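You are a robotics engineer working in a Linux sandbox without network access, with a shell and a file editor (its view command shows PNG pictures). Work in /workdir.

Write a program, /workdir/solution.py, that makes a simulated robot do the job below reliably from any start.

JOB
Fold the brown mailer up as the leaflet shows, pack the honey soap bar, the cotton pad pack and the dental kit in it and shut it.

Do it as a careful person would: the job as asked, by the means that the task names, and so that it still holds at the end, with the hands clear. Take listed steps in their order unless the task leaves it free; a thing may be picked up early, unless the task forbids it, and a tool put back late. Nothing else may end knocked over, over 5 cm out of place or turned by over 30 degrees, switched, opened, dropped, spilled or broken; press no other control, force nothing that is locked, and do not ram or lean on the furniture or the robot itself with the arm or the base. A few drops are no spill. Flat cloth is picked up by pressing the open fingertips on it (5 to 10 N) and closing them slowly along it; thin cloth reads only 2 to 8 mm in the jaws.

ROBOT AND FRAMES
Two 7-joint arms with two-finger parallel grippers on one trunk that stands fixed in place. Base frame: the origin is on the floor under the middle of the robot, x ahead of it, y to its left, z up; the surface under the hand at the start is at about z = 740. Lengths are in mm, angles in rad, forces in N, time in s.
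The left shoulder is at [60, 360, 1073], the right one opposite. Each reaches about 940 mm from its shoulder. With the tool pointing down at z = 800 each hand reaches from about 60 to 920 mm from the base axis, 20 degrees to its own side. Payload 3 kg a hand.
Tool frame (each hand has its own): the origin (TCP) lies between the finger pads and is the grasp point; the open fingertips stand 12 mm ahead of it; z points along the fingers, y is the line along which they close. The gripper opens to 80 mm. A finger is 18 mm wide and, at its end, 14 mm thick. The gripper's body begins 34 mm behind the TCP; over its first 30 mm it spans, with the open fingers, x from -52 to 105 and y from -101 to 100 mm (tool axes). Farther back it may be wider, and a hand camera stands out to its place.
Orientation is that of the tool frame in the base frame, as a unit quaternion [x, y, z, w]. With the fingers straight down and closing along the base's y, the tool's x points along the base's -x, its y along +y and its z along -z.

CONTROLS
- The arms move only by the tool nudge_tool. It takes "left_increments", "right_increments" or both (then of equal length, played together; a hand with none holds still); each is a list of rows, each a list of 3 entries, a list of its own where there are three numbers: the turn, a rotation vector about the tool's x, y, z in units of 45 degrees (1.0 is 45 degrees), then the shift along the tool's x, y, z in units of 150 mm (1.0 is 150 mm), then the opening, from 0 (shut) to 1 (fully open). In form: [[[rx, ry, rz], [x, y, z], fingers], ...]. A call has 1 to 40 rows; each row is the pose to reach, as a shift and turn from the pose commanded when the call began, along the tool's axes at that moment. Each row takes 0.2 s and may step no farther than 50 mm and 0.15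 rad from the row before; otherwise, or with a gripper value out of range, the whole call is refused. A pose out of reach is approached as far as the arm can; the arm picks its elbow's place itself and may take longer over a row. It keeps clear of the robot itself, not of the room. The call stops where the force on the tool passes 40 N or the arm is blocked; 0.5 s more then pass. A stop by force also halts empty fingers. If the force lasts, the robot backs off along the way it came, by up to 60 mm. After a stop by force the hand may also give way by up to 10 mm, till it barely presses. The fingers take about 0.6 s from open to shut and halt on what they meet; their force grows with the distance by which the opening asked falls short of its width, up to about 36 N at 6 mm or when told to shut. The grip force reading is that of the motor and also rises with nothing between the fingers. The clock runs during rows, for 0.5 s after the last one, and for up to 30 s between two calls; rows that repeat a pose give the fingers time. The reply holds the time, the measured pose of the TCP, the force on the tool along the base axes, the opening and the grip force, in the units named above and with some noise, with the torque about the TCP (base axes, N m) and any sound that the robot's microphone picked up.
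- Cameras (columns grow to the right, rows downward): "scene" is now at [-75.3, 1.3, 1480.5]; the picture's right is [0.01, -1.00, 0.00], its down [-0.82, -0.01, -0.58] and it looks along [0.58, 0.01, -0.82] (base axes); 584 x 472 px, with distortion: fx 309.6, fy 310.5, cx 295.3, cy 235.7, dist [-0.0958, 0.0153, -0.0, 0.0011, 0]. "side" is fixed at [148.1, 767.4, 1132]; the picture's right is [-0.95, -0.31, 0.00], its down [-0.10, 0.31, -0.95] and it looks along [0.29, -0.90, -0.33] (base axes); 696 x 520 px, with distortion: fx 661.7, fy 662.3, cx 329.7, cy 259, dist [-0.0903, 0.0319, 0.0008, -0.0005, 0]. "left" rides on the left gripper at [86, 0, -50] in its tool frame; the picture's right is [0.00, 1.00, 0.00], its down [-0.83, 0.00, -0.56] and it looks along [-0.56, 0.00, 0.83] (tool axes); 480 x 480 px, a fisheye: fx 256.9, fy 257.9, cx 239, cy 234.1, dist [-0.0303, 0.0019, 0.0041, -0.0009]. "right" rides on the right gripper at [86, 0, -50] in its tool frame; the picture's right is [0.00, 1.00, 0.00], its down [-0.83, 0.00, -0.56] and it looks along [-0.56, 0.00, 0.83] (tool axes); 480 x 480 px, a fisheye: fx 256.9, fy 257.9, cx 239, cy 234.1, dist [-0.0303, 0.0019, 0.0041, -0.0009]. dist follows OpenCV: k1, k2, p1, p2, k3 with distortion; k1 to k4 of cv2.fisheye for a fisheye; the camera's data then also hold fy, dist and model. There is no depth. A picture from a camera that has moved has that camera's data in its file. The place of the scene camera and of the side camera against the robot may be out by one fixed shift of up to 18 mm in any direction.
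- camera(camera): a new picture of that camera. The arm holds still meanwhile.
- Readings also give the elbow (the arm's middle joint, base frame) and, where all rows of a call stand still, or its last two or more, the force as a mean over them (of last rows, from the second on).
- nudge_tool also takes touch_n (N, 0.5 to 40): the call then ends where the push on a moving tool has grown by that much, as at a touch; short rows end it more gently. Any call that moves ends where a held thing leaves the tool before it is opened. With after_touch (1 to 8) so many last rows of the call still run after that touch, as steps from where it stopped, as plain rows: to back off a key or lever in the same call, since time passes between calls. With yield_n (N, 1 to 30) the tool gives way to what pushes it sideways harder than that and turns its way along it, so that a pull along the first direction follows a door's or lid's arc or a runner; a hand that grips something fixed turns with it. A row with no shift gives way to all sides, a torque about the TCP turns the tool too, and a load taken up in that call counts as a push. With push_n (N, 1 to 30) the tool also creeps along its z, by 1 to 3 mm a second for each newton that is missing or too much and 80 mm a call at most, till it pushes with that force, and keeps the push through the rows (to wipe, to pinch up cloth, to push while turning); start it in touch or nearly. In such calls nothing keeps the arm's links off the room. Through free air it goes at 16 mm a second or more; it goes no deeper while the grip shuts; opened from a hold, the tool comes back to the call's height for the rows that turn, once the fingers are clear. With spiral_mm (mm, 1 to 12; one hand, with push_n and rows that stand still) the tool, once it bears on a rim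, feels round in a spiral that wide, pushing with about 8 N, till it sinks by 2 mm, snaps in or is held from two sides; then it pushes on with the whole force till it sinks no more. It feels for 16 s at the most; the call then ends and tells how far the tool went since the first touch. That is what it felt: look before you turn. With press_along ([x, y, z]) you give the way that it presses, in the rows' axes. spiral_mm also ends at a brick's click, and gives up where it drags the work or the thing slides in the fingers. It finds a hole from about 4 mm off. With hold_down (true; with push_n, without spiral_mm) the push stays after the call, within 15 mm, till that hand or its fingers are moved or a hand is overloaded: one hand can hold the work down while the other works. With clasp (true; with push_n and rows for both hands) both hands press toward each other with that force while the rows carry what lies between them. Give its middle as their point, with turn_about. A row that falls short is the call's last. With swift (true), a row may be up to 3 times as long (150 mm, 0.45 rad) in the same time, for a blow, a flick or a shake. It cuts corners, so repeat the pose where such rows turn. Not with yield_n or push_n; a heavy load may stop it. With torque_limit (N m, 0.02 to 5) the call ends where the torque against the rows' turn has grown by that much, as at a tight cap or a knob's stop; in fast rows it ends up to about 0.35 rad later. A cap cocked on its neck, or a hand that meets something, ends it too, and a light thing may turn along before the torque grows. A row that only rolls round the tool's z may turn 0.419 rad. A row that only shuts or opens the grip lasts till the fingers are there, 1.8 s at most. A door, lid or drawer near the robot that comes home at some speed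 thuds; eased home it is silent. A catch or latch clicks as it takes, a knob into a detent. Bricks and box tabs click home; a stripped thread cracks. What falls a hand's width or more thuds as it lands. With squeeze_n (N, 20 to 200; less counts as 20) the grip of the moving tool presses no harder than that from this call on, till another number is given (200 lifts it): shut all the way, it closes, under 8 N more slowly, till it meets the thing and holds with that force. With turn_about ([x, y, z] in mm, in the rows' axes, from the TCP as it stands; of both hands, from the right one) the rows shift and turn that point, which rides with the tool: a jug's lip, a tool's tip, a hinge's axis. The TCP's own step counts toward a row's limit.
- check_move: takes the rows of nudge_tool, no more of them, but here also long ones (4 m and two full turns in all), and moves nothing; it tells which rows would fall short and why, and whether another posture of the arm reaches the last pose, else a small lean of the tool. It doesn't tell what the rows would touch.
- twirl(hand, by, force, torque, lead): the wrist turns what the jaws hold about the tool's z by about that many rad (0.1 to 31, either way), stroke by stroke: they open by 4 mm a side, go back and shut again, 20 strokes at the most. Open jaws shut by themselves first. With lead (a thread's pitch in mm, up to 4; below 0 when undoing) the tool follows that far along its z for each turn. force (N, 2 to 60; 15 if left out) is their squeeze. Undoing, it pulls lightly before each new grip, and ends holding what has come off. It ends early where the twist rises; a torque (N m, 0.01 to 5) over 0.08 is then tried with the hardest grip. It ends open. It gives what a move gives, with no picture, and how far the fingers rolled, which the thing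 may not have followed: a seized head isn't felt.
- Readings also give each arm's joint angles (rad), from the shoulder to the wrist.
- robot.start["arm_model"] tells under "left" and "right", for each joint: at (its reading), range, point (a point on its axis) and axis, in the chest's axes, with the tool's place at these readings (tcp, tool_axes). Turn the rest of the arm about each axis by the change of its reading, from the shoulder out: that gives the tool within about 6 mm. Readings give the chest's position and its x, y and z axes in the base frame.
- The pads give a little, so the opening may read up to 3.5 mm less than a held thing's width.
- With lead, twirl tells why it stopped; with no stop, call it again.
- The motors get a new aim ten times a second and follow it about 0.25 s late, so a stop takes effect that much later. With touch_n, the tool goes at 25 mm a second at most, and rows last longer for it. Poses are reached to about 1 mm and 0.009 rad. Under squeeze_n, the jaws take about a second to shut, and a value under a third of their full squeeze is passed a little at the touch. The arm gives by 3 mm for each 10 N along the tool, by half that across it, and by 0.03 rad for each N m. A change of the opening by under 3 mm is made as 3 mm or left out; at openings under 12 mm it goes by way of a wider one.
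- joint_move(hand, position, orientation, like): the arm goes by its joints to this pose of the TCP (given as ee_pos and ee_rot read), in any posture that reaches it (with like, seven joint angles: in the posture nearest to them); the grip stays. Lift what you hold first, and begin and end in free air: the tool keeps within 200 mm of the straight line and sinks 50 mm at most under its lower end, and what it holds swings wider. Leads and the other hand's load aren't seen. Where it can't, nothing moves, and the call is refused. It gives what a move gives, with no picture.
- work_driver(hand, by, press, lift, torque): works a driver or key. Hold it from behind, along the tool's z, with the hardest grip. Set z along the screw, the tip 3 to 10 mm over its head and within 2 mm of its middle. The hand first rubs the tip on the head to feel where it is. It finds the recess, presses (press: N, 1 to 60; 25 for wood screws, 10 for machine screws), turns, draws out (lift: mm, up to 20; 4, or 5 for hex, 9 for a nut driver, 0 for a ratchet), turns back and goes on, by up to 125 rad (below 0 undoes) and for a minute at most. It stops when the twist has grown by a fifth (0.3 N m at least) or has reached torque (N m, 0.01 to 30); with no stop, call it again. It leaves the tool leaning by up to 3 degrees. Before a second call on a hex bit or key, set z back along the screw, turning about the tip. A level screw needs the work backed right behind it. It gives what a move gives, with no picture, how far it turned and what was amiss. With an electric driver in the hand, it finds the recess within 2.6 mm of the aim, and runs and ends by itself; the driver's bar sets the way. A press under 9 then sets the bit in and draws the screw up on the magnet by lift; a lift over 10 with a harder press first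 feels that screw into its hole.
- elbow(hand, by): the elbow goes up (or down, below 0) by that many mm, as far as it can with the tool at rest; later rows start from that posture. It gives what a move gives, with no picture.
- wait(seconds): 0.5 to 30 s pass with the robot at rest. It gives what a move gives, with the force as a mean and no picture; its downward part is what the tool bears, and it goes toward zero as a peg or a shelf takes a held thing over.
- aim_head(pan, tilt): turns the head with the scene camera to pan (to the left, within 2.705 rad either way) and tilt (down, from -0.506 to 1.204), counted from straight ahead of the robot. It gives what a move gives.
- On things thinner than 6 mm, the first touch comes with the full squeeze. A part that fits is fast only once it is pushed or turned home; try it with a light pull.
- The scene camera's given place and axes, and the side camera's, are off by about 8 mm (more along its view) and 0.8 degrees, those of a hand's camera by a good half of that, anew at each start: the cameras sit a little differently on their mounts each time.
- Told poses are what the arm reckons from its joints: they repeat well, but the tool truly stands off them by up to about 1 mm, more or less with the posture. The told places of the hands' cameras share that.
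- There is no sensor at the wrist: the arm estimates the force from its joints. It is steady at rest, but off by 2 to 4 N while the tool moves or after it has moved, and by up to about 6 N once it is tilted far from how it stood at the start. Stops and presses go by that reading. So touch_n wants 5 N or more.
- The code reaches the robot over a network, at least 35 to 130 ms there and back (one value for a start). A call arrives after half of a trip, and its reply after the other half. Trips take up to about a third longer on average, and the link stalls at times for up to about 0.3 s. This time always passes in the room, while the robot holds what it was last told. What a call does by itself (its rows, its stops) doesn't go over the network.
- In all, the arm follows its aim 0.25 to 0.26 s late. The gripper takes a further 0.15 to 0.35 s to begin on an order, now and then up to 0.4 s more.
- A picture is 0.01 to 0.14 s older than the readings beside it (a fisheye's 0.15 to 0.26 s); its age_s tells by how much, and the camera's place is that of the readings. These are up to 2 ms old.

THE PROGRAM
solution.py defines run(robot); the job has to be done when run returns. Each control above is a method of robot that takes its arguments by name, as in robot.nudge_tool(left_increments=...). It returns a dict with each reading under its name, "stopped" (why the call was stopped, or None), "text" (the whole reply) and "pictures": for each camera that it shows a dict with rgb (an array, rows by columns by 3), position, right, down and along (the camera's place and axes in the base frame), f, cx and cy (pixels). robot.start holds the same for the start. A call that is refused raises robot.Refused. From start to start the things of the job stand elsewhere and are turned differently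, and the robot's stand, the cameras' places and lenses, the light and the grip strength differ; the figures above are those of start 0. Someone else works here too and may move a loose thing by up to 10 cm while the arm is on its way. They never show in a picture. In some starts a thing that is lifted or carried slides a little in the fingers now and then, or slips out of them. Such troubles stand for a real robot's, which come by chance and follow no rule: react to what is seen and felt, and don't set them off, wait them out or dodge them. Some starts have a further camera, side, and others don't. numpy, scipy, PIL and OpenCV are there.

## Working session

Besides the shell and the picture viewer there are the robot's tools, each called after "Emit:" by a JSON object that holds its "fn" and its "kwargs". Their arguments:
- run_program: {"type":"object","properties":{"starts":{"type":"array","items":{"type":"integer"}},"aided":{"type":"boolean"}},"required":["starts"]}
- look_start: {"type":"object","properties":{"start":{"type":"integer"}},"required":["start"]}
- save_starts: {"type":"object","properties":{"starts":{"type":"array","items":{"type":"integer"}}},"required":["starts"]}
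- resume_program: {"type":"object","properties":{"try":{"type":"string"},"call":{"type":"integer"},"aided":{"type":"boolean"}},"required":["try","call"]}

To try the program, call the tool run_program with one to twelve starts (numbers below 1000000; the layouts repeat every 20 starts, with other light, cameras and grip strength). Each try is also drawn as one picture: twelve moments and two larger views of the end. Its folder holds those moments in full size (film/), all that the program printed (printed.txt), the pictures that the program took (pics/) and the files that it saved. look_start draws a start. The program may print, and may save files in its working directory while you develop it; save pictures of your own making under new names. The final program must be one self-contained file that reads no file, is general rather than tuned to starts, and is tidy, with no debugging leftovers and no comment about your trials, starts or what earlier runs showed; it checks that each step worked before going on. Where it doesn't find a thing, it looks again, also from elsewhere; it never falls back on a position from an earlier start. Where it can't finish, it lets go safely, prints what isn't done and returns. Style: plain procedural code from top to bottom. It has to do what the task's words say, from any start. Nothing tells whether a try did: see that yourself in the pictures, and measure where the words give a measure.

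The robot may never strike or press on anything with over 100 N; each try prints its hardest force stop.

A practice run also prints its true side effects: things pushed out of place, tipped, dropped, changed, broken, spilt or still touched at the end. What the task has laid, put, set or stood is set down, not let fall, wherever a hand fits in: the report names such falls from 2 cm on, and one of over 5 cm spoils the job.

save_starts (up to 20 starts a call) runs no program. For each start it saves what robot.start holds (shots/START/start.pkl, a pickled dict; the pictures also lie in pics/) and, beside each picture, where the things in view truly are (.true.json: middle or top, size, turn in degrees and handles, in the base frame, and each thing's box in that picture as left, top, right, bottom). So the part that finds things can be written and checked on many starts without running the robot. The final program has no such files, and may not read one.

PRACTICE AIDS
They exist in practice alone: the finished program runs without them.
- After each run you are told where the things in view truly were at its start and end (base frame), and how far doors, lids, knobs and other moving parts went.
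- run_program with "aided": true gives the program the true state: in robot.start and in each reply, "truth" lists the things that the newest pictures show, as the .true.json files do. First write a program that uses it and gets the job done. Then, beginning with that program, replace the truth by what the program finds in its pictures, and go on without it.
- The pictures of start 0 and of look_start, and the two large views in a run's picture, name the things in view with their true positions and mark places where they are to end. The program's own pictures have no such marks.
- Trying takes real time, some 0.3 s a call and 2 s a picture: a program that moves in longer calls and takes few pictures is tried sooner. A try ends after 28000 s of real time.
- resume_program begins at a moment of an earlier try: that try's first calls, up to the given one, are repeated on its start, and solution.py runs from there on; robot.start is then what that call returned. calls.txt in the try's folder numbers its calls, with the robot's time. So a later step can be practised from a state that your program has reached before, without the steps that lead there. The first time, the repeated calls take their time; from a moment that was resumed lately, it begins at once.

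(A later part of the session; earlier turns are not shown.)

```bash
cd /workdir; ls; ls dev
```

```text
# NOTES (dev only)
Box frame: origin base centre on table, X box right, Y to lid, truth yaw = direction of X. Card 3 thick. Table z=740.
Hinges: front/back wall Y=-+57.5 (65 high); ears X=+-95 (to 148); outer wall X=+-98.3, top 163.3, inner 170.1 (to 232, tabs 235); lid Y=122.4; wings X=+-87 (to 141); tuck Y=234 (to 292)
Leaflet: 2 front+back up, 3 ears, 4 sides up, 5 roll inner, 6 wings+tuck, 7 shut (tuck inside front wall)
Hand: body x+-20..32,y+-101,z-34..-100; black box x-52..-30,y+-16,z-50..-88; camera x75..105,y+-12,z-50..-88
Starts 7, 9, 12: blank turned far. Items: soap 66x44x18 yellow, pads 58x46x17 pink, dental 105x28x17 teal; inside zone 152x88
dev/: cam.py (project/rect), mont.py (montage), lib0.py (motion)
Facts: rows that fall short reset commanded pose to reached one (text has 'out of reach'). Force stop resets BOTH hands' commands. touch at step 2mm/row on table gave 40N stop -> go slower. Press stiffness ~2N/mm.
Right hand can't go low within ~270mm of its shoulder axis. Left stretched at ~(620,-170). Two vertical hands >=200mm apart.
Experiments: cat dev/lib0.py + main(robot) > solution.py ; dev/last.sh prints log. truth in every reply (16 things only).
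Run 007: friction lift of flat edge WORKS (closed vertical finger side face, tip z~1, preload>=2mm; lateral stiffness 2.3N/mm) but holder must press the BASE panel itself (else weakest crease bends). push_n+hold_down holds well. touch step .7mm/row, touch_n 5 OK.
Ideas: gripping a raised panel & turning about its hinge needs no holder (table reacts). Side wall roll: pinch double wall to click. Tuck flap must be >=106deg to enter. Dental kit along X needs lid bent back (test range).
__pycache__
dev
pics
runs
shots
solution.py
start0
cam.py
exp010.py
geom_truth.py
hd.py
kin.py
last.sh
lib0.py
main_exp.py
mk.sh
model.py
mont.py
prim.py
```

```bash
cd /workdir; cat dev/lib0.py; echo -------; cat dev/prim.py; echo ------; cat dev/main_exp.py; cat dev/mk.sh dev/last.sh
```

```text
import numpy as np, cv2, time, pickle
from scipy.spatial.transform import Rotation as Rot
np.set_printoptions(precision=1, suppress=True, linewidth=200)
HANDS=('left','right')
S={}
def init(robot):
    S['robot']=robot; S['last']=robot.start; S['cmd']={}; S['grip']={}
    for h in HANDS:
        S['cmd'][h]=measured(h); S['grip'][h]=robot.start[h+'_gripper_width']
def measured(h):
    r=S['last']; return np.array(r[h+'_ee_pos'],float), Rot.from_quat(r[h+'_ee_rot']).as_matrix()
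def unit(v):
    v=np.asarray(v,float); return v/np.linalg.norm(v)
def frame(z,x):
    z=unit(z); x=np.asarray(x,float); x=unit(x-z*(x@z)); return np.column_stack([x,np.cross(z,x),z])
def rz(a): return Rot.from_rotvec([0,0,np.radians(a)]).as_matrix()
def rx(a): return Rot.from_rotvec([np.radians(a),0,0]).as_matrix()
def ry(a): return Rot.from_rotvec([0,np.radians(a),0]).as_matrix()
DOWN=frame([0,0,-1],[-1,0,0])
class Stop(Exception): pass
FLAT=frame([0,0,-1],[1,0,0]); AZMID={'left':82.,'right':255.}
def split(h,R):
    ax=np.cross([0,0,-1.],R[:,2]); n=np.linalg.norm(ax); sw=ax/max(n,1e-9)*np.arctan2(n,-R[2,2])
    x=Rot.from_rotvec(-sw).apply(R[:,0]); m=AZMID[h]
    return np.r_[sw[:2],np.radians((np.degrees(np.arctan2(x[1],x[0]))-m+180)%360-180+m)]
def join(v): return Rot.from_rotvec([v[0],v[1],0]).as_matrix()@rz(np.degrees(v[2]))@FLAT
def go(step=45,turn=0.14,soft=False,**kw):
    """left=[(p,R,grip),...], right=[...] equal length"""
    ways={h:kw.pop(h) for h in HANDS if h in kw}
    ways={h:(w if isinstance(w,list) else [w]) for h,w in ways.items()}
    n=max(len(w) for w in ways.values())
    cur={h:(*S['cmd'][h],S['grip'][h]) for h in ways}
    rows={h:[] for h in ways}
    for i in range(n):
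        nxt={}
        for h,w in ways.items():
            t=tuple(w[min(i,len(w)-1)])+(None,None)
            nxt[h]=tuple(cur[h][k] if t[k] is None else t[k] for k in range(3))
        v0={h:split(h,cur[h][1]) for h in ways}; rv={h:split(h,nxt[h][1])-v0[h] for h in ways}
        m=max(1,*[int(np.ceil(max(np.linalg.norm(nxt[h][0]-cur[h][0])/step,(np.linalg.norm(rv[h][:2])+abs(rv[h][2]))/turn)-1e-6)) for h in ways])
        fr=[k/m for k in range(1,m+1)]
        big=max(max(np.linalg.norm(nxt[h][0]-cur[h][0]),200*np.linalg.norm(rv[h])) for h in ways)/m
        if i==n-1 and big>12: fr=fr[:-1]+[1-q/m for q in (0.45,0.17,0.04,0)]
        for h in ways:
            for s in fr:
                rows[h].append((cur[h][0]+(np.asarray(nxt[h][0],float)-cur[h][0])*s,join(v0[h]+rv[h]*s),cur[h][2]+(nxt[h][2]-cur[h][2])*s))
            cur[h]=rows[h][-1]
    N=len(next(iter(rows.values())))
    for a in range(0,N,40):
        args={}
        for h in ways:
            p0,R0=S['cmd'][h]
            args[h+'_increments']=[[list(map(float,Rot.from_matrix(R0.T@R).as_rotvec()/(np.pi/4))),list(map(float,R0.T@(p-p0)/150)),float(np.clip(g/80,0,1))] for p,R,g in rows[h][a:a+40]]
        r=S['last']=S['robot'].nudge_tool(**args,**kw)
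        for h in ways:
            p,R,g=rows[h][min(a+40,N)-1]
            S['grip'][h]=g
            short=np.linalg.norm(measured(h)[0]-p)>12 or Rot.from_matrix(measured(h)[1].T@R).magnitude()>0.08
            if short and not r['stopped']: print('SHORT',h,measured(h)[0]-p,Rot.from_matrix(measured(h)[1].T@R).magnitude(),r[h+'_joint angles'])
            S['cmd'][h]=measured(h) if (short or r['stopped'] or 'push_n' in kw or 'yield_n' in kw) else (p,R)
        for l in r['text'].split('\n'):
            if not l.startswith(('clock','left_','right_','chest','head','left joints','right joints','stops so')) and l[30:90] not in S.setdefault('seen',set()):
                print('NOTE',l); S['seen'].add(l[30:90] if 'as much as' in l else 'x')
        if r['stopped']:
            if not soft and not ('touch_n' in kw and 'as much as' in r['text']): raise Stop(r['stopped'])
            break
        if short and not soft and 'push_n' not in kw: raise Stop('short')
    return r
def show(tag=''):
    r=S['last']
    print(tag,'t=%.1f'%r['clock'],*[f"| {h[0]} {np.array(r[h+'_ee_pos'])} err {measured(h)[0]-S['cmd'][h][0]} {np.degrees(Rot.from_matrix(measured(h)[1].T@S['cmd'][h][1]).magnitude()):.1f}d F {np.array(r[h+'_wrist_force'])} w {r[h+'_gripper_width']} g {r[h+'_grip_force']}" for h in HANDS])
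TR={}
SHORT={'front wall':'F','back wall':'B','lid':'L','tuck flap':'T','left front ear':'lfe','right front ear':'rfe','left back ear':'lbe','right back ear':'rbe','left outer wall':'lo','left wall top':'lt','left inner wall':'li','right outer wall':'ro','right wall top':'rt','right inner wall':'ri','left lid wing':'lw','right lid wing':'rw'}
def truth(r=None):
    r=r or S['last']; T={t['name']:t for t in r.get('truth',[])}; TR.update(T)
    s=' '.join(f"{v}={T['brown mailer '+k]['now']:.0f}" for k,v in SHORT.items() if 'brown mailer '+k in T)
    m=T.get('brown mailer')
    return s+(f" M{[int(v) for v in m['centre']]} y{m['yaw']:.0f} t{m['tilt']}" if m else '')
def pic(c):
    r=S['robot'].camera(camera=c); print('  pic',c,truth(r)); return r['pictures'][c]
def setbox(x,y,yaw):
    S['O']=np.array([x,y,740.]); S['B']=rz(yaw)
def P(p,R,g=None,tip=(0,0,12)):
    Rw=S['B']@R; return (S['O']+S['B']@np.asarray(p,float)-Rw@np.asarray(tip,float),Rw,g)
def inbox(h,tip=(0,0,12)):
    p,R=measured(h); return S['B'].T@(p+R@np.asarray(tip,float)-S['O'])
def sh(tag='',hs=HANDS):
    r=S['last']
    print(tag,*[f"|{h[0]} {inbox(h)} e{S['B'].T@(measured(h)[0]-S['cmd'][h][0])} {np.degrees(Rot.from_matrix(measured(h)[1].T@S['cmd'][h][1]).magnitude()):.1f}d F{S['B'].T@np.array(r[h+'_wrist_force'])} w{r[h+'_gripper_width']:.0f}" for h in hs],truth())
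def rel(h,d,g=None):
    p,R=S['cmd'][h]; return (p+S['B']@np.asarray(d,float),R,g)
def run(robot):
    import sys, traceback
    init(robot); out=sys.stdout; sys.stdout=open('log.txt','w')
    try: main(robot)
    except Exception: print(traceback.format_exc()[-700:]); sh('end')
    sys.stdout.close(); sys.stdout=out
-------
SIDE=(-9,0,12)
def hingeframe(hp,u):
    return np.array([hp[0],hp[1],1.5]),np.array([u[0],u[1],0.])
Z=np.array([0,0,1.])
def leaning(u,lean):
    return Rot.from_rotvec(np.cross(Z,u)*np.radians(lean)).as_matrix()@frame([0,0,-1],u)
def press(h,n=24):
    return go(**{h:[rel(h,[0,0,0])]*8},push_n=n,hold_down=True,press_along=list(S['cmd'][h][1].T@[0,0,-1.]))
def pry(h,hp,u,r0,top,pre,nst=1,R=None,tip=SIDE,g=0,zt=0.7,k=0):
    H,u=hingeframe(hp,u); R=leaning(u,0) if R is None else R
    def at(a,rr,dz=0):
        c,s=np.cos(np.radians(a)),np.sin(np.radians(a))
        return P(H+(rr-k*a)*(u*c+Z*s)+(zt-1.5+dz)*(Z*c-u*s),R,g,tip=tip)
    go(**{h:at(0,r0+7,5)},step=20); go(**{h:at(0,r0+3)},step=3)
    go(**{h:[at(0,r0-pre)]*3},step=1.2); sh('pre',[h])
    a1=np.degrees(14/r0)
    go(**{h:[at(a,r0-pre) for a in np.linspace(0,a1,4)[1:]]},step=2); sh('lift',[h])
    for i in range(nst):
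        go(**{h:[at(a,r0-pre) for a in np.linspace(a1+(top-a1)*i/nst,a1+(top-a1)*(i+1)/nst,max(2,int(top/nst/3)+1))[1:]]},step=5)
        sh(f'pry',[h])
def face(hp,u,r,a,off=0,h=10,lean=25):
    H,u=hingeframe(hp,u); c,s=np.cos(np.radians(a)),np.sin(np.radians(a)); R=leaning(u,lean)
    e=u*c+Z*s; n=u*s-Z*c; K=H+r*e+1.5*n
    return P(K+h*(R[:,2] if a<90-lean else -e)+off*u,R,tip=SIDE)
def ang(n): truth(); return TR['brown mailer '+n]['now']
def wait(s): S['last']=S['robot'].wait(seconds=s)
def truebox():
    truth()
    m=TR['brown mailer']; setbox(*m['centre'][:2],m['yaw'])
def force(h): return S['B'].T@np.array(S['last'][h+'_wrist_force'])
def hold(h,n=26,lat=(0,0),reach=14):
    go(**{h:rel(h,[0,0,-reach])},touch_n=5,step=0.7)
    go(**{h:[rel(h,[0,0,-n/3.2])]*3},step=3)
    e=np.array([lat[0],lat[1],n])-force(h)
    go(**{h:[rel(h,-e/np.array([4,4,2.6]))]*3},step=3); sh('hold2',[h])
def defl(h): return S['B'].T@(measured(h)[0]-S['cmd'][h][0])
def pry2(h,hp,u,r0,top,want,R,tip,g,zt,k=0,lift=12):
    H,u=hingeframe(hp,u)
    def at(a,rr,dz=0):
        c,s=np.cos(np.radians(a)),np.sin(np.radians(a))
        return P(H+rr*(u*c+Z*s)+(zt-1.5+dz)*(Z*c-u*s),R,g,tip=tip)
    go(**{h:at(0,r0+7,5)},step=20); go(**{h:at(0,r0+4)},step=3); r=r0+2; d=0
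    for i in range(8):
        r-=np.clip((want-d)*1.2,0.5,2.5); go(**{h:at(0,r)},step=1.3); d=defl(h)@u
        if d>want-0.4: break
    a=0; da=np.degrees(lift/r0)
    while True:
        c,s=np.cos(np.radians(a)),np.sin(np.radians(a)); e=u*c+Z*s
        d=defl(h)@e; f=force(h)@e
        print(f'a {a:.0f} r {r:.1f} d {d:.1f} f {f:.1f}',truth())
        if a>=top: break
        r+=np.clip(d-want,-2,1.5)
        go(**{h:[at(a+da*i/3,r-k*a*da*i/3) for i in (1,2,3)]},step=2.5 if a==0 else 5); r-=k*a*da; a+=da
XV=np.array([1.,0,0]); YV=np.array([0,1.,0])
SG={'left':-1,'right':1}
def pinch_local(h,phi,X=70,out=20,r=46):
    """TCP and axes in the base panel's frame for a pinch on the front wall at fold angle phi"""
    s=SG[h]; e=np.array([0,-np.cos(np.radians(phi)),np.sin(np.radians(phi))]); o=np.radians(out)
    return np.array([s*X,-57.5,1.5])+r*e, frame(-(e*np.cos(o)+s*XV*np.sin(o)),s*XV)
def pinch(h,phi,g,piv=(0,0,0),Q=np.eye(3),d=(0,0,0),**k):
    p,R=pinch_local(h,phi,**k); piv=np.asarray(piv,float)
    return P(piv+Q@(p-piv)+d,Q@R,g,tip=(0,0,0))
def tool(h,yaw,lean,roll=0):
    """camera outward at yaw 0, toward the front at yaw 90; lean toward the camera; roll lifts the inner/back finger"""
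    s=SG[h]; u=np.array([s*np.cos(np.radians(yaw)),-np.sin(np.radians(yaw)),0])
    return leaning(u,lean)@rx(s*roll)
OTHER={'left':'right','right':'left'}
def inner(h,X,Y,z,lean=0,g=80,roll=0,off=7):
    """tip of the inner finger at X on the hand's own side; fingers close along X"""
    s=SG[h]; return P([s*X,Y,z],tool(h,90,lean,roll),g,tip=(0,s*(g/2+off),12))
def rear(h,X,Y,z,psi=0,lean=35,g=80):
    s=SG[h]; return P([s*X,Y,z],tool(h,psi,lean),g,tip=(0,-s*g/2,12))
def ears(h,B=85):
    H=[h]; dy=38*(1/np.tan(np.radians(B))-0.25)
    go(**{h:[inner(h,150,-90,130),inner(h,134,-85,32)]})
    go(**{h:[inner(h,*k,32) for k in ((134,-45),(125,-30),(105,-28),(75,-30),(64,-32))]},step=10); sh('fe',H)
    wait(5)
    go(**{h:[inner(h,90,-28,32),inner(h,135,-28,32),inner(h,170,0,110)]},step=20)
    go(**{h:[rear(h,185,84+dy,110),rear(h,180,84+dy,38),rear(h,139,84+dy,38)]}); sh('behind',H)
    go(**{h:[rear(h,X,Y+dy,z) for X,Y,z in ((139,60,38),(135,45,38),(127,33,40))]},step=8); sh('be1',H)
    wait(5)
    go(**{h:[rear(h,139,55+dy,38),rear(h,150,65+dy,38),rear(h,185,65+dy,45),rear(h,200,60,90)]},step=20)
    go(**{h:[inner(h,175,48+dy,80,20),inner(h,165,48+dy,36,20)]}); sh('rest',H)
    go(**{h:[inner(h,X,Y+dy,36,20) for X,Y in ((145,47),(135,44),(120,38),(100,34),(75,36),(62,40))]},step=10); sh('be2',H)
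    wait(10)
    go(**{h:[inner(h,90,32+dy,36,20),inner(h,135,32+dy,36,20),inner(h,170,10,110,10)]},step=20); sh('rest',H)
def frontwall():
    F=-YV
    go(right=[P([0,27,150],leaning(-F,30),70),P([0,27,14],leaning(-F,30),70)],left=[P([-150,-145,200],leaning(F,0),0),P([-60,-145,60],leaning(F,0),0)])
    go(left=P([2,-140,15],leaning(F,0),0))
    hold('right',18,(0,3))
    pry('left',(2,-57.5),F,65,56,4.5)
    f=lambda *a,**k: face((0,-57.5),F,65,*a,**k)
    go(left=[rel('left',[0,-30,0]),f(22,10)])
    go(left=[f(a) for a in range(22,123,5)]); sh('over',['left']); wait(12)
    go(left=[f(a) for a in range(120,55,-10)]+[f(55,15),P([-150,-130,170],leaning(F,10))]); sh('rest',['left'])
    go(right=[P([0,40,100],leaning(YV,28)),P([80,110,80],leaning(YV,28),0)])
def backwall(top=148):
    L=['left']; RH=ry(14)@leaning(YV,26); go(right=[P([65,108,40],RH,0),P([65,108,16],RH,0)])
    hold('right',20)
    def flip(t,c=0):
        slid=115*(np.cos(np.radians(108))-np.cos(np.radians(t))) if t>108 else 0
        return pinch('left',max(90,t-35)-t,0,piv=(0,57.5,1.5),Q=rx(-t),d=(0,-slid,-c))
    go(left=[flip(a,np.clip((a-60)/15,0,2)) for a in range(3,109,3)]); sh('108',L)
    go(right=[rel('right',[0,5,12]),rel('right',[20,25,30]),P([290,150,80],leaning(YV,20))])
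    go(left=[flip(a,2) for a in np.linspace(108,top,14)[1:]]); sh('top',L)
    wait(15)
    go(left=[flip(a,-2 if 70<a<110 else 0) for a in np.linspace(top,0,31)[1:]]); sh('back',L)
    go(left=[pinch('left',a,0,r=50 if 0 else 46) for a in np.linspace(90,118,9)[1:]]); sh('F118',L)
    wait(12)
    go(left=[pinch('left',a,0) for a in np.linspace(118,90,6)[1:]]); sh('F90',L)
def down(h): go(**{h:[pinch(h,90,0,d=(0,0,-6))]*3})
def park(h): go(**{h:P([SG[h]*330,-40,220],tool(h,60,0),50)})
def grab(h,phi=72,**k):
    go(**{h:[pinch(h,phi,56,r=115,**k),pinch(h,phi,56,**k)]})
    go(**{h:[pinch(h,phi,0,**k)]*4})
    go(**{h:[pinch(h,a,0,**k) for a in np.linspace(phi,90,4)[1:]]}); sh('grab',[h])
def letgo(h,phi=72,**k):
    go(**{h:[pinch(h,a,0,**k) for a in (90,82,phi)]})
    go(**{h:[pinch(h,phi,g,**k) for g in (20,40,56,56,56)]})
    go(**{h:pinch(h,phi,56,r=125,**k)}); sh('letgo',[h])
def crease(h,top=60,**k):
    s=SG[h]
    def at(a): return pinch(h,90,0,piv=(s*98.3,0,1.5),Q=ry(s*a),d=(0,0,-2*min(1,a/20)),**k)
    go(**{h:[at(a) for a in np.linspace(0,top,21)[1:]]}); sh('roll',[h])
    wait(5)
    go(**{h:[at(a) for a in np.linspace(top,0,13)[1:]]}); sh('down',[h])
def rollwall(h,a0=30,Y=0):
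    H=[h]; g=44
    def back(X,z): return inner(h,X,Y,z,g=g,off=13)
    def arc(a,dx=0): return back(98.3+134*np.cos(np.radians(a))+4+dx,1.5+134*np.sin(np.radians(a))-20)
    go(**{h:[back(270,150),arc(a0,25),arc(a0,3)]})
    for a in (30,50,70,88):
        go(**{h:[arc(b) for b in np.linspace(max(a0,a-20),a,4)[1:]]},step=10); sh(f'up{a}',H)
    for X,z in ((82,108),(66,98),(54,84),(50,70),(50,55),(50,40),(50,26)):
        go(**{h:back(X,z)},step=6); sh(f'{X},{z}',H)
    s=SG[h]
    go(**{h:[P([s*x,Y,26],tool(h,90,0),g) for x,g in ((88,36),(90,28),(92,22),(94,16),(95,12),(95,12))]}); sh('close',H)
    go(**{h:[P([s*95,Y,26],tool(h,90,0),0)]*4}); sh('shut',H); print(S['last']['text'][-300:])
    go(**{h:[P([s*95,Y,26],tool(h,90,0),40)]*4}); sh('open',H)
    go(**{h:[P([s*95,Y,100],tool(h,90,0),40),P([s*250,Y,150],tool(h,90,0),40)]}); sh('out',H)
------
def main(robot):
    truebox(); frontwall(); truebox()
    grab('left',66); backwall(); park('right'); down('left'); pic('scene'); truebox()
    ears('right',ang('back wall')); park('right'); letgo('left'); park('left'); pic('scene'); truebox()
    grab('right',68); down('right'); truebox()
    ears('left',ang('back wall')); park('left'); letgo('right'); park('right'); pic('scene'); truebox(); print('MARK')
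    K=dict(X=60,out=-15)
    grab('right',68,**K); crease('right',**K); letgo('right',**K); park('right'); pic('scene'); truebox()
    grab('left',68); down('left')
    truebox(); rollwall('right',20); pic('scene'); pic('right')
#!/bin/bash
# usage: dev/mk.sh < main.py
cat > /workdir/dev/main_exp.py
cat /workdir/dev/lib0.py /workdir/dev/prim.py /workdir/dev/main_exp.py > /workdir/solution.py
python3 -m py_compile /workdir/solution.py
#!/bin/bash
d=$(ls -d /workdir/runs/*/ | sort | tail -${1:-1} | head -1); echo $d; grep -v '^\.\.\.\.' $(find $d -name log.txt) | grep -v 'changed by as much as was asked' | sed -E 's/ [a-zA-Z]+=-?0( |$)/ /g; s/ [a-zA-Z]+=-?0( |$)/ /g; s/ [a-zA-Z]+=-?0( |$)/ /g; s/ +/ /g; s/\[ /[/g'
```

```bash
cd /workdir; cat dev/kin.py; echo ------; cat dev/model.py; echo -----; cat dev/hd.py; ls pics | head; ls start0/pics
```

```text
import numpy as np, pickle
from scipy.spatial.transform import Rotation as Rot
M=pickle.load(open('/workdir/shots/0/start.pkl','rb'))['arm_model']
def rot(a,t):
    K=np.array([[0,-a[2],a[1]],[a[2],0,-a[0]],[-a[1],a[0],0]]); return np.eye(3)+np.sin(t)*K+(1-np.cos(t))*K@K
class Arm:
    def __init__(s,h):
        m=M[h]; s.h=h; s.at=np.array(m['at']); s.lo,s.hi=np.array(m['range']).T
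        s.pt=np.array(m['point'])+[0,0,1073]; s.ax=np.array(m['axis']); s.ax/=np.linalg.norm(s.ax,axis=1)[:,None]
        s.tcp=np.array(m['tcp'])+[0,0,1073]; s.R=np.array(m['tool_axes']).T
    def fk(s,q):
        R=np.eye(3); t=np.zeros(3); P=[];A=[];T=[]
        for i in range(7):
            p=R@s.pt[i]+t; a=R@s.ax[i]; P.append(p);A.append(a)
            Q=rot(a,q[i]-s.at[i]); R=Q@R; t=Q@(t-p)+p; T.append((R,t))
        return R@s.tcp+t,R@s.R,np.array(P),np.array(A)
    def ik(s,p,R,q,it=40,pull=0.15):
        q=q.copy(); mid=(s.lo+s.hi)/2; half=(s.hi-s.lo)/2
        for k in range(it):
            x,Rx,P,A=s.fk(q); e=np.r_[(p-x)/300,Rot.from_matrix(R@Rx.T).as_rotvec()]
            J=np.vstack([np.cross(A,x-P).T/300,A.T]); Ji=J.T@np.linalg.inv(J@J.T+1e-4*np.eye(6))
            u=(q-mid)/half; g=-u**7*3-np.array([0,0,.3*q[2],0,0,0,0])
            dq=Ji@e+(np.eye(7)-Ji@J)@g*pull*(k<it-4)
            q=np.clip(q+dq*min(1,0.3/(abs(dq).max()+1e-9)),s.lo,s.hi)
        x,Rx,_,_=s.fk(q)
        return q,np.linalg.norm(p-x)+300*Rot.from_matrix(R@Rx.T).magnitude()
    def margin(s,q): return np.minimum(q-s.lo,s.hi-q)
    def solve(s,p,R):
        best=None
        for q7 in (-2.8,-0.8,1.2):
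            q=s.at.copy(); q[6]=q7
            q,e=s.ik(p,R,q)
            sc=s.margin(q).min()-e
            if best is None or sc>best[0]: best=(sc,q,e)
        return best[1:]
ARM={h:Arm(h) for h in ('left','right')}
------
import numpy as np, cv2
from scipy.spatial.transform import Rotation as Rot
def rot(a,d): return Rot.from_rotvec(np.asarray(a,float)*np.radians(d)).as_matrix()
def rect(x0,x1,y0,y1): return [(x0,y0),(x1,y0),(x1,y1),(x0,y1)]
PAN={'M':(None,None,None,rect(-98,98,-57.5,57.5)),
 'F':('M',(0,-57.5),(0,-1),rect(-95,95,-122.5,-57.5)),'B':('M',(0,57.5),(0,1),rect(-95,95,57.5,122.4)),
 'L':('B',(0,122.4),(0,1),rect(-87,87,122.4,234)),'T':('L',(0,234),(0,1),[(-81,234),(81,234),(81,275),(75,287),(63,292.5),(-63,292.5),(-75,287),(-81,275)])}
for s,n in ((-1,'l'),(1,'r')):
    m=lambda P,t=1:[(s*x,t*y) for x,y in P]
    ear=[(95,60),(148,60),(148,103),(123,120),(95,121)]
    PAN[n+'fe']=('F',(s*95,0),(s,0),m(ear,-1)); PAN[n+'be']=('B',(s*95,0),(s,0),m(ear))
    PAN[n+'o']=('M',(s*98.3,0),(s,0),m(rect(98.3,163.3,-58,58))); PAN[n+'t']=(n+'o',(s*163.3,0),(s,0),m(rect(163.3,170.1,-56,56)))
    PAN[n+'i']=(n+'t',(s*170.1,0),(s,0),m([(170.1,-54),(232,-51),(232,51),(170.1,54)]))
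    PAN[n+'w']=('L',(s*87,0),(s,0),m([(87,125),(106,131),(123,141),(135,156),(141,173),(141,207),(87,227)]))
def frames(A):
    T={'M':(np.eye(3),np.zeros(3))}
    for k,(par,hp,u,_) in PAN.items():
        if par is None: continue
        Q=rot(np.cross([u[0],u[1],0],[0,0,1]),A.get(k,0)); h=np.array([hp[0],hp[1],1.5]); R,t=T[par]
        T[k]=(R@Q,R@(h-Q@h)+t)
    return T
def fill(P,d=3):
    P=np.array(P,np.float32); o=[]
    for a,b in zip(P,np.roll(P,-1,0)):
        n=int(np.linalg.norm(b-a)/1.5)+1; o+=[a+(b-a)*i/n for i in range(n)]
    for x in np.arange(P[:,0].min(),P[:,0].max(),d):
        for y in np.arange(P[:,1].min(),P[:,1].max(),d):
            if cv2.pointPolygonTest(P,(float(x),float(y)),False)>0: o.append((x,y))
    o=np.array(o); return np.c_[o,np.full(len(o),1.5)]
PTS={k:fill(v[3]) for k,v in PAN.items()}
def points(A):
    return {k:PTS[k]@R.T+t for k,(R,t) in frames(A).items()}
def sbox(p,lo,hi):
    d=np.maximum(lo-p,p-hi); return np.linalg.norm(np.maximum(d,0),axis=1)+np.minimum(d.max(1),0)
def handsdf(p,g):
    o={}; z=p[:,2]; n=len(p); c=lambda *a:np.column_stack([np.broadcast_to(v,n) for v in a])
    t=np.interp(z,[-34,-5,12],[27,15,13]); w=np.interp(z,[-34,12],[10.5,9])
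    o['f+']=sbox(p,c(-w,g/2,-34),c(w,g/2+t,12)); o['f-']=sbox(p,c(-w,-g/2-t,-34),c(w,-g/2,12))
    b=np.interp(z,[-80,-34],[32,20]); o['body']=sbox(p,c(-b,-101,-100),c(b,101,-34))
    o['bbox']=sbox(p,c(-52,-16,-88),c(-20,16,-50)); o['cam']=np.minimum(sbox(p,c(75,-12,-88),c(105,12,-50)),sbox(p,c(0,-12,-100),c(90,12,-80)))
    o['wrist']=np.maximum(np.hypot(p[:,0],p[:,1])-48,np.maximum(z+100,-300-z))
    return o
TABLE=np.array([(x,y,0.) for x in range(-450,451,6) for y in range(-350,400,6)])
def clear(A,p,R,g,lim=8):
    """p,R: TCP in the box frame"""
    out=[]; Q=points(A); Q['table']=TABLE
    for k,q in Q.items():
        for part,d in handsdf((q-p)@R,g).items():
            m=d.min()-(0 if k=='table' else 1.5)
            if m<lim: out.append(f'{part}/{k} {m:.0f}')
    return ', '.join(out)
def touch(A,key,p,R,g,lo=0,hi=180):
    """least angle of one panel at which it is clear of the hand, searched down from hi"""
    for a in np.arange(hi,lo-1,-2):
        Rr,t=frames({**A,key:a})[key]
        if min(d.min() for d in handsdf((PTS[key]@Rr.T+t-p)@R,g).values())<1.5: return a+2
    return None
-----
import sys; sys.path.insert(0,'/workdir/dev')
exec(open('/workdir/dev/lib0.py').read()); exec(open('/workdir/dev/prim.py').read())
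import model as M
setbox(0,0,0); S['O']=np.zeros(3)
l.png
leaf0.png
m.png
r.png
scenes0.png
scenes1.png
000_left.json
000_left.png
000_right.json
000_right.png
000_scene.json
000_scene.png
000_side.json
000_side.png
```

View /workdir/start0/pics/000_scene.png

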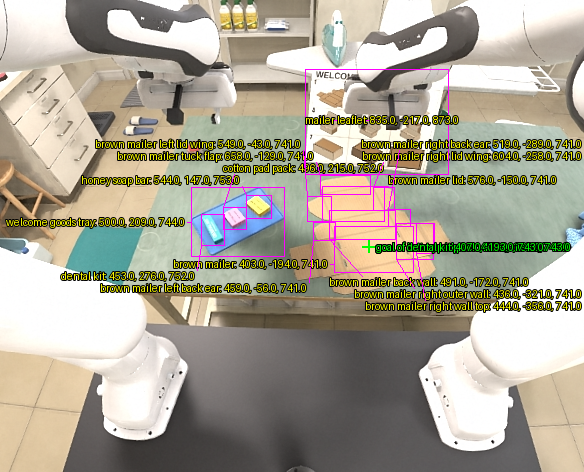

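View /workdir/pics/leaf0.png

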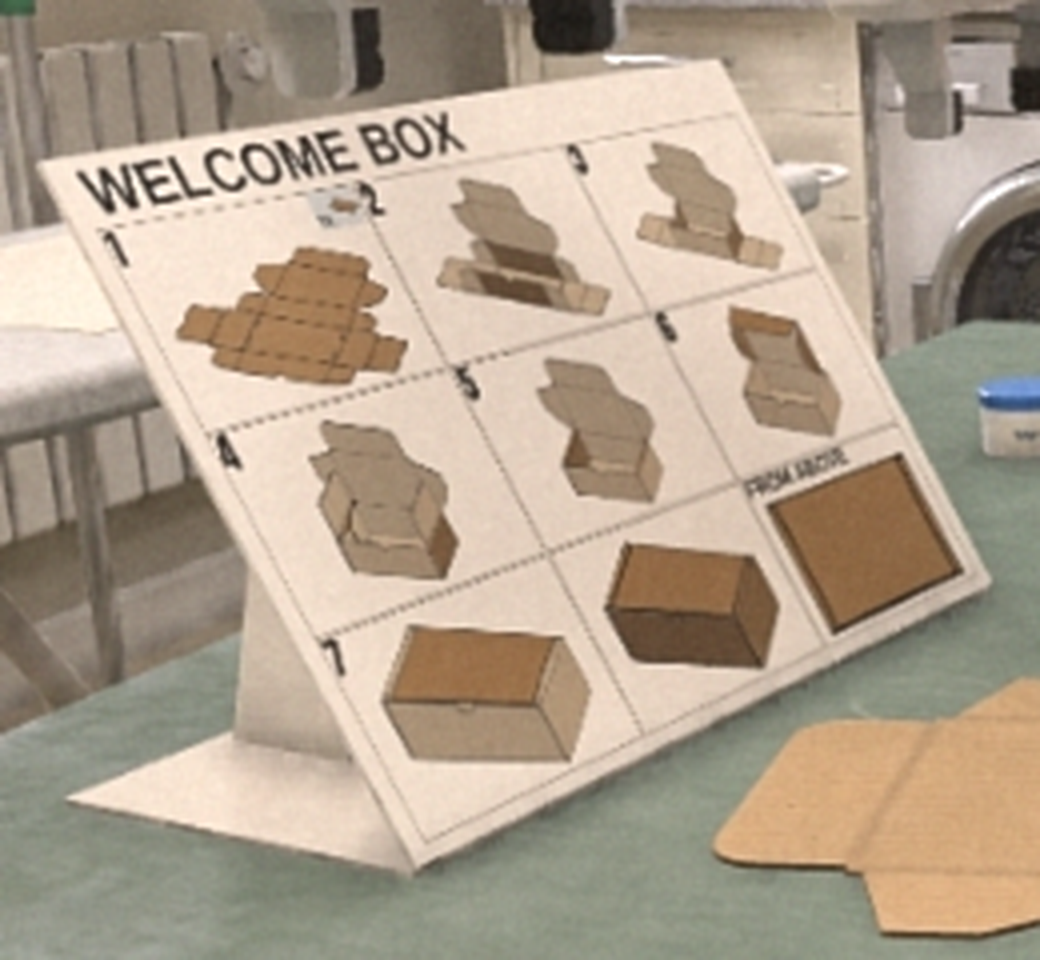

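```bash
cd /workdir; dev/last.sh | cut -c1-260 | tail -40; ls runs/041_start18 runs/037_start18 runs/037_start18/pics; sed -n 1,20p runs/041_start18/calls.txt | cut -c1-150
```

```text
/workdir/runs/041_start18/
hold2 |r [-0.1 26.6 7.1] e[-0.6 1.8 6.8] 0.3d F[1. -2.4 17.6] w71 lo=0 M[505, -161, 741] y-86 t0
pre |l [1.3 -130.4 2. ] e[-0.7 -3.3 1.3] 0.3d F[0.5 -4.3 1. ] w0 lo=0 M[505, -161, 741] y-86 t0
lift |l [1.7 -129.3 12.7] e[-0.2 -3.5 -0.9] 0.4d F[0.8 -3. -2.5] w0 F=9 lt=0 M[506, -161, 742] y-85 t0
pry |l [1.4 -105. 52.2] e[-0.5 -4. 1. ] 0.5d F[-2.2 -5.6 1.6] w0 F=51 lt=-0 ro=1 M[507, -161, 741] y-85 t0
over |l [0.5 -39.4 48.5] e[0.5 -1.6 3.4] 0.3d F[1.4 -0.1 3.8] w0 F=117 lt=-0 ro=1 M[507, -161, 741] y-85 t0
rest |l [-150.4 -130.7 171.7] e[-0.3 -0.8 1.7] 0.4d F[1.2 2.5 -1.1] w0 F=69 lt=-0 ro=1 M[507, -161, 741] y-85 t0
grab |l [-66.5 -58. 38.2] e[-0.5 -0.6 2. ] 0.4d F[0.8 0.1 0.7] w3 F=90 li=-0 M[506, -160, 742] y-85 t0
hold2 |r [65.4 107.7 7.1] e[-0.3 0.8 6.8] 0.4d F[0.4 -3.7 17.4] w0 F=89 ro=0 M[506, -160, 742] y-85 t0
SHORT left [-147.7 -11.9 -76.7] 0.017735901663092645 [0.75, 0.798, -0.012, 1.538, -2.714, -0.574, 2.066]
NOTE left hand out of reach, approached as far as the arm can: row 6 (row 6: joint 6, 7 at its end (1 is at the shoulder); short by 7.0 mm and 0.017 rad)
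Traceback (most recent call last):
 File "solution.py", line 95, in run
 try: main(robot)
 ~~~~^^^^^^^
 File "solution.py", line 241, in main
 grab('left',66); backwall(); park('right'); down('left'); pic('scene'); truebox()
 ~~~~~~~~^^
 File "solution.py", line 201, in backwall
 go(left=[flip(a,np.clip((a-60)/15,0,2)) for a in range(3,109,3)]); sh('108',L)
 ~~^^^^^^^^^^^^^^^^^^^^^^^^^^^^^^^^^^^^^^^^^^^^^^^^^^^^^^^^^^^^^^^
 File "solution.py", line 67, in go
 if short and not soft and 'push_n' not in kw: raise Stop('short')
 ^^^^^^^^^^^^^^^^^^^
<run_path>.Stop: short

end |l [-66.9 -54.9 66.9] e[0. 0. 0.] 0.0d F[3.5 1. -3.7] w3 |r [65.3 107.9 7.6] e[-0.3 1. 7.3] 0.4d F[0.5 -5.2 20.6] w0 F=77 B=8 L=4 rw=0 M[508, -160, 758] y-85 t12
runs/037_start18:
calls.txt
film
film.png
log.txt
pics
printed.txt
solution.py

runs/037_start18/pics:
040_side.json
040_side.png
053_side.json
053_side.png
084_side.json
084_side.png
085_scene.json
085_scene.png

runs/041_start18:
calls.txt
film
film.png
log.txt
pics
printed.txt
solution.py
1 7.4 s nudge_tool
2 9.0 s nudge_tool
3 12.2 s nudge_tool
4 13.5 s nudge_tool
5 14.7 s nudge_tool
6 15.5 s nudge_tool
7 16.6 s nudge_tool
8 19.0 s nudge_tool
9 21.4 s nudge_tool
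10 25.6 s nudge_tool
11 27.7 s nudge_tool
12 32.5 s nudge_tool
13 45.1 s wait
14 48.9 s nudge_tool
15 51.2 s nudge_tool
16 55.8 s nudge_tool
17 58.4 s nudge_tool
18 60.7 s nudge_tool
19 62.7 s nudge_tool
20 66.0 s nudge_tool
```

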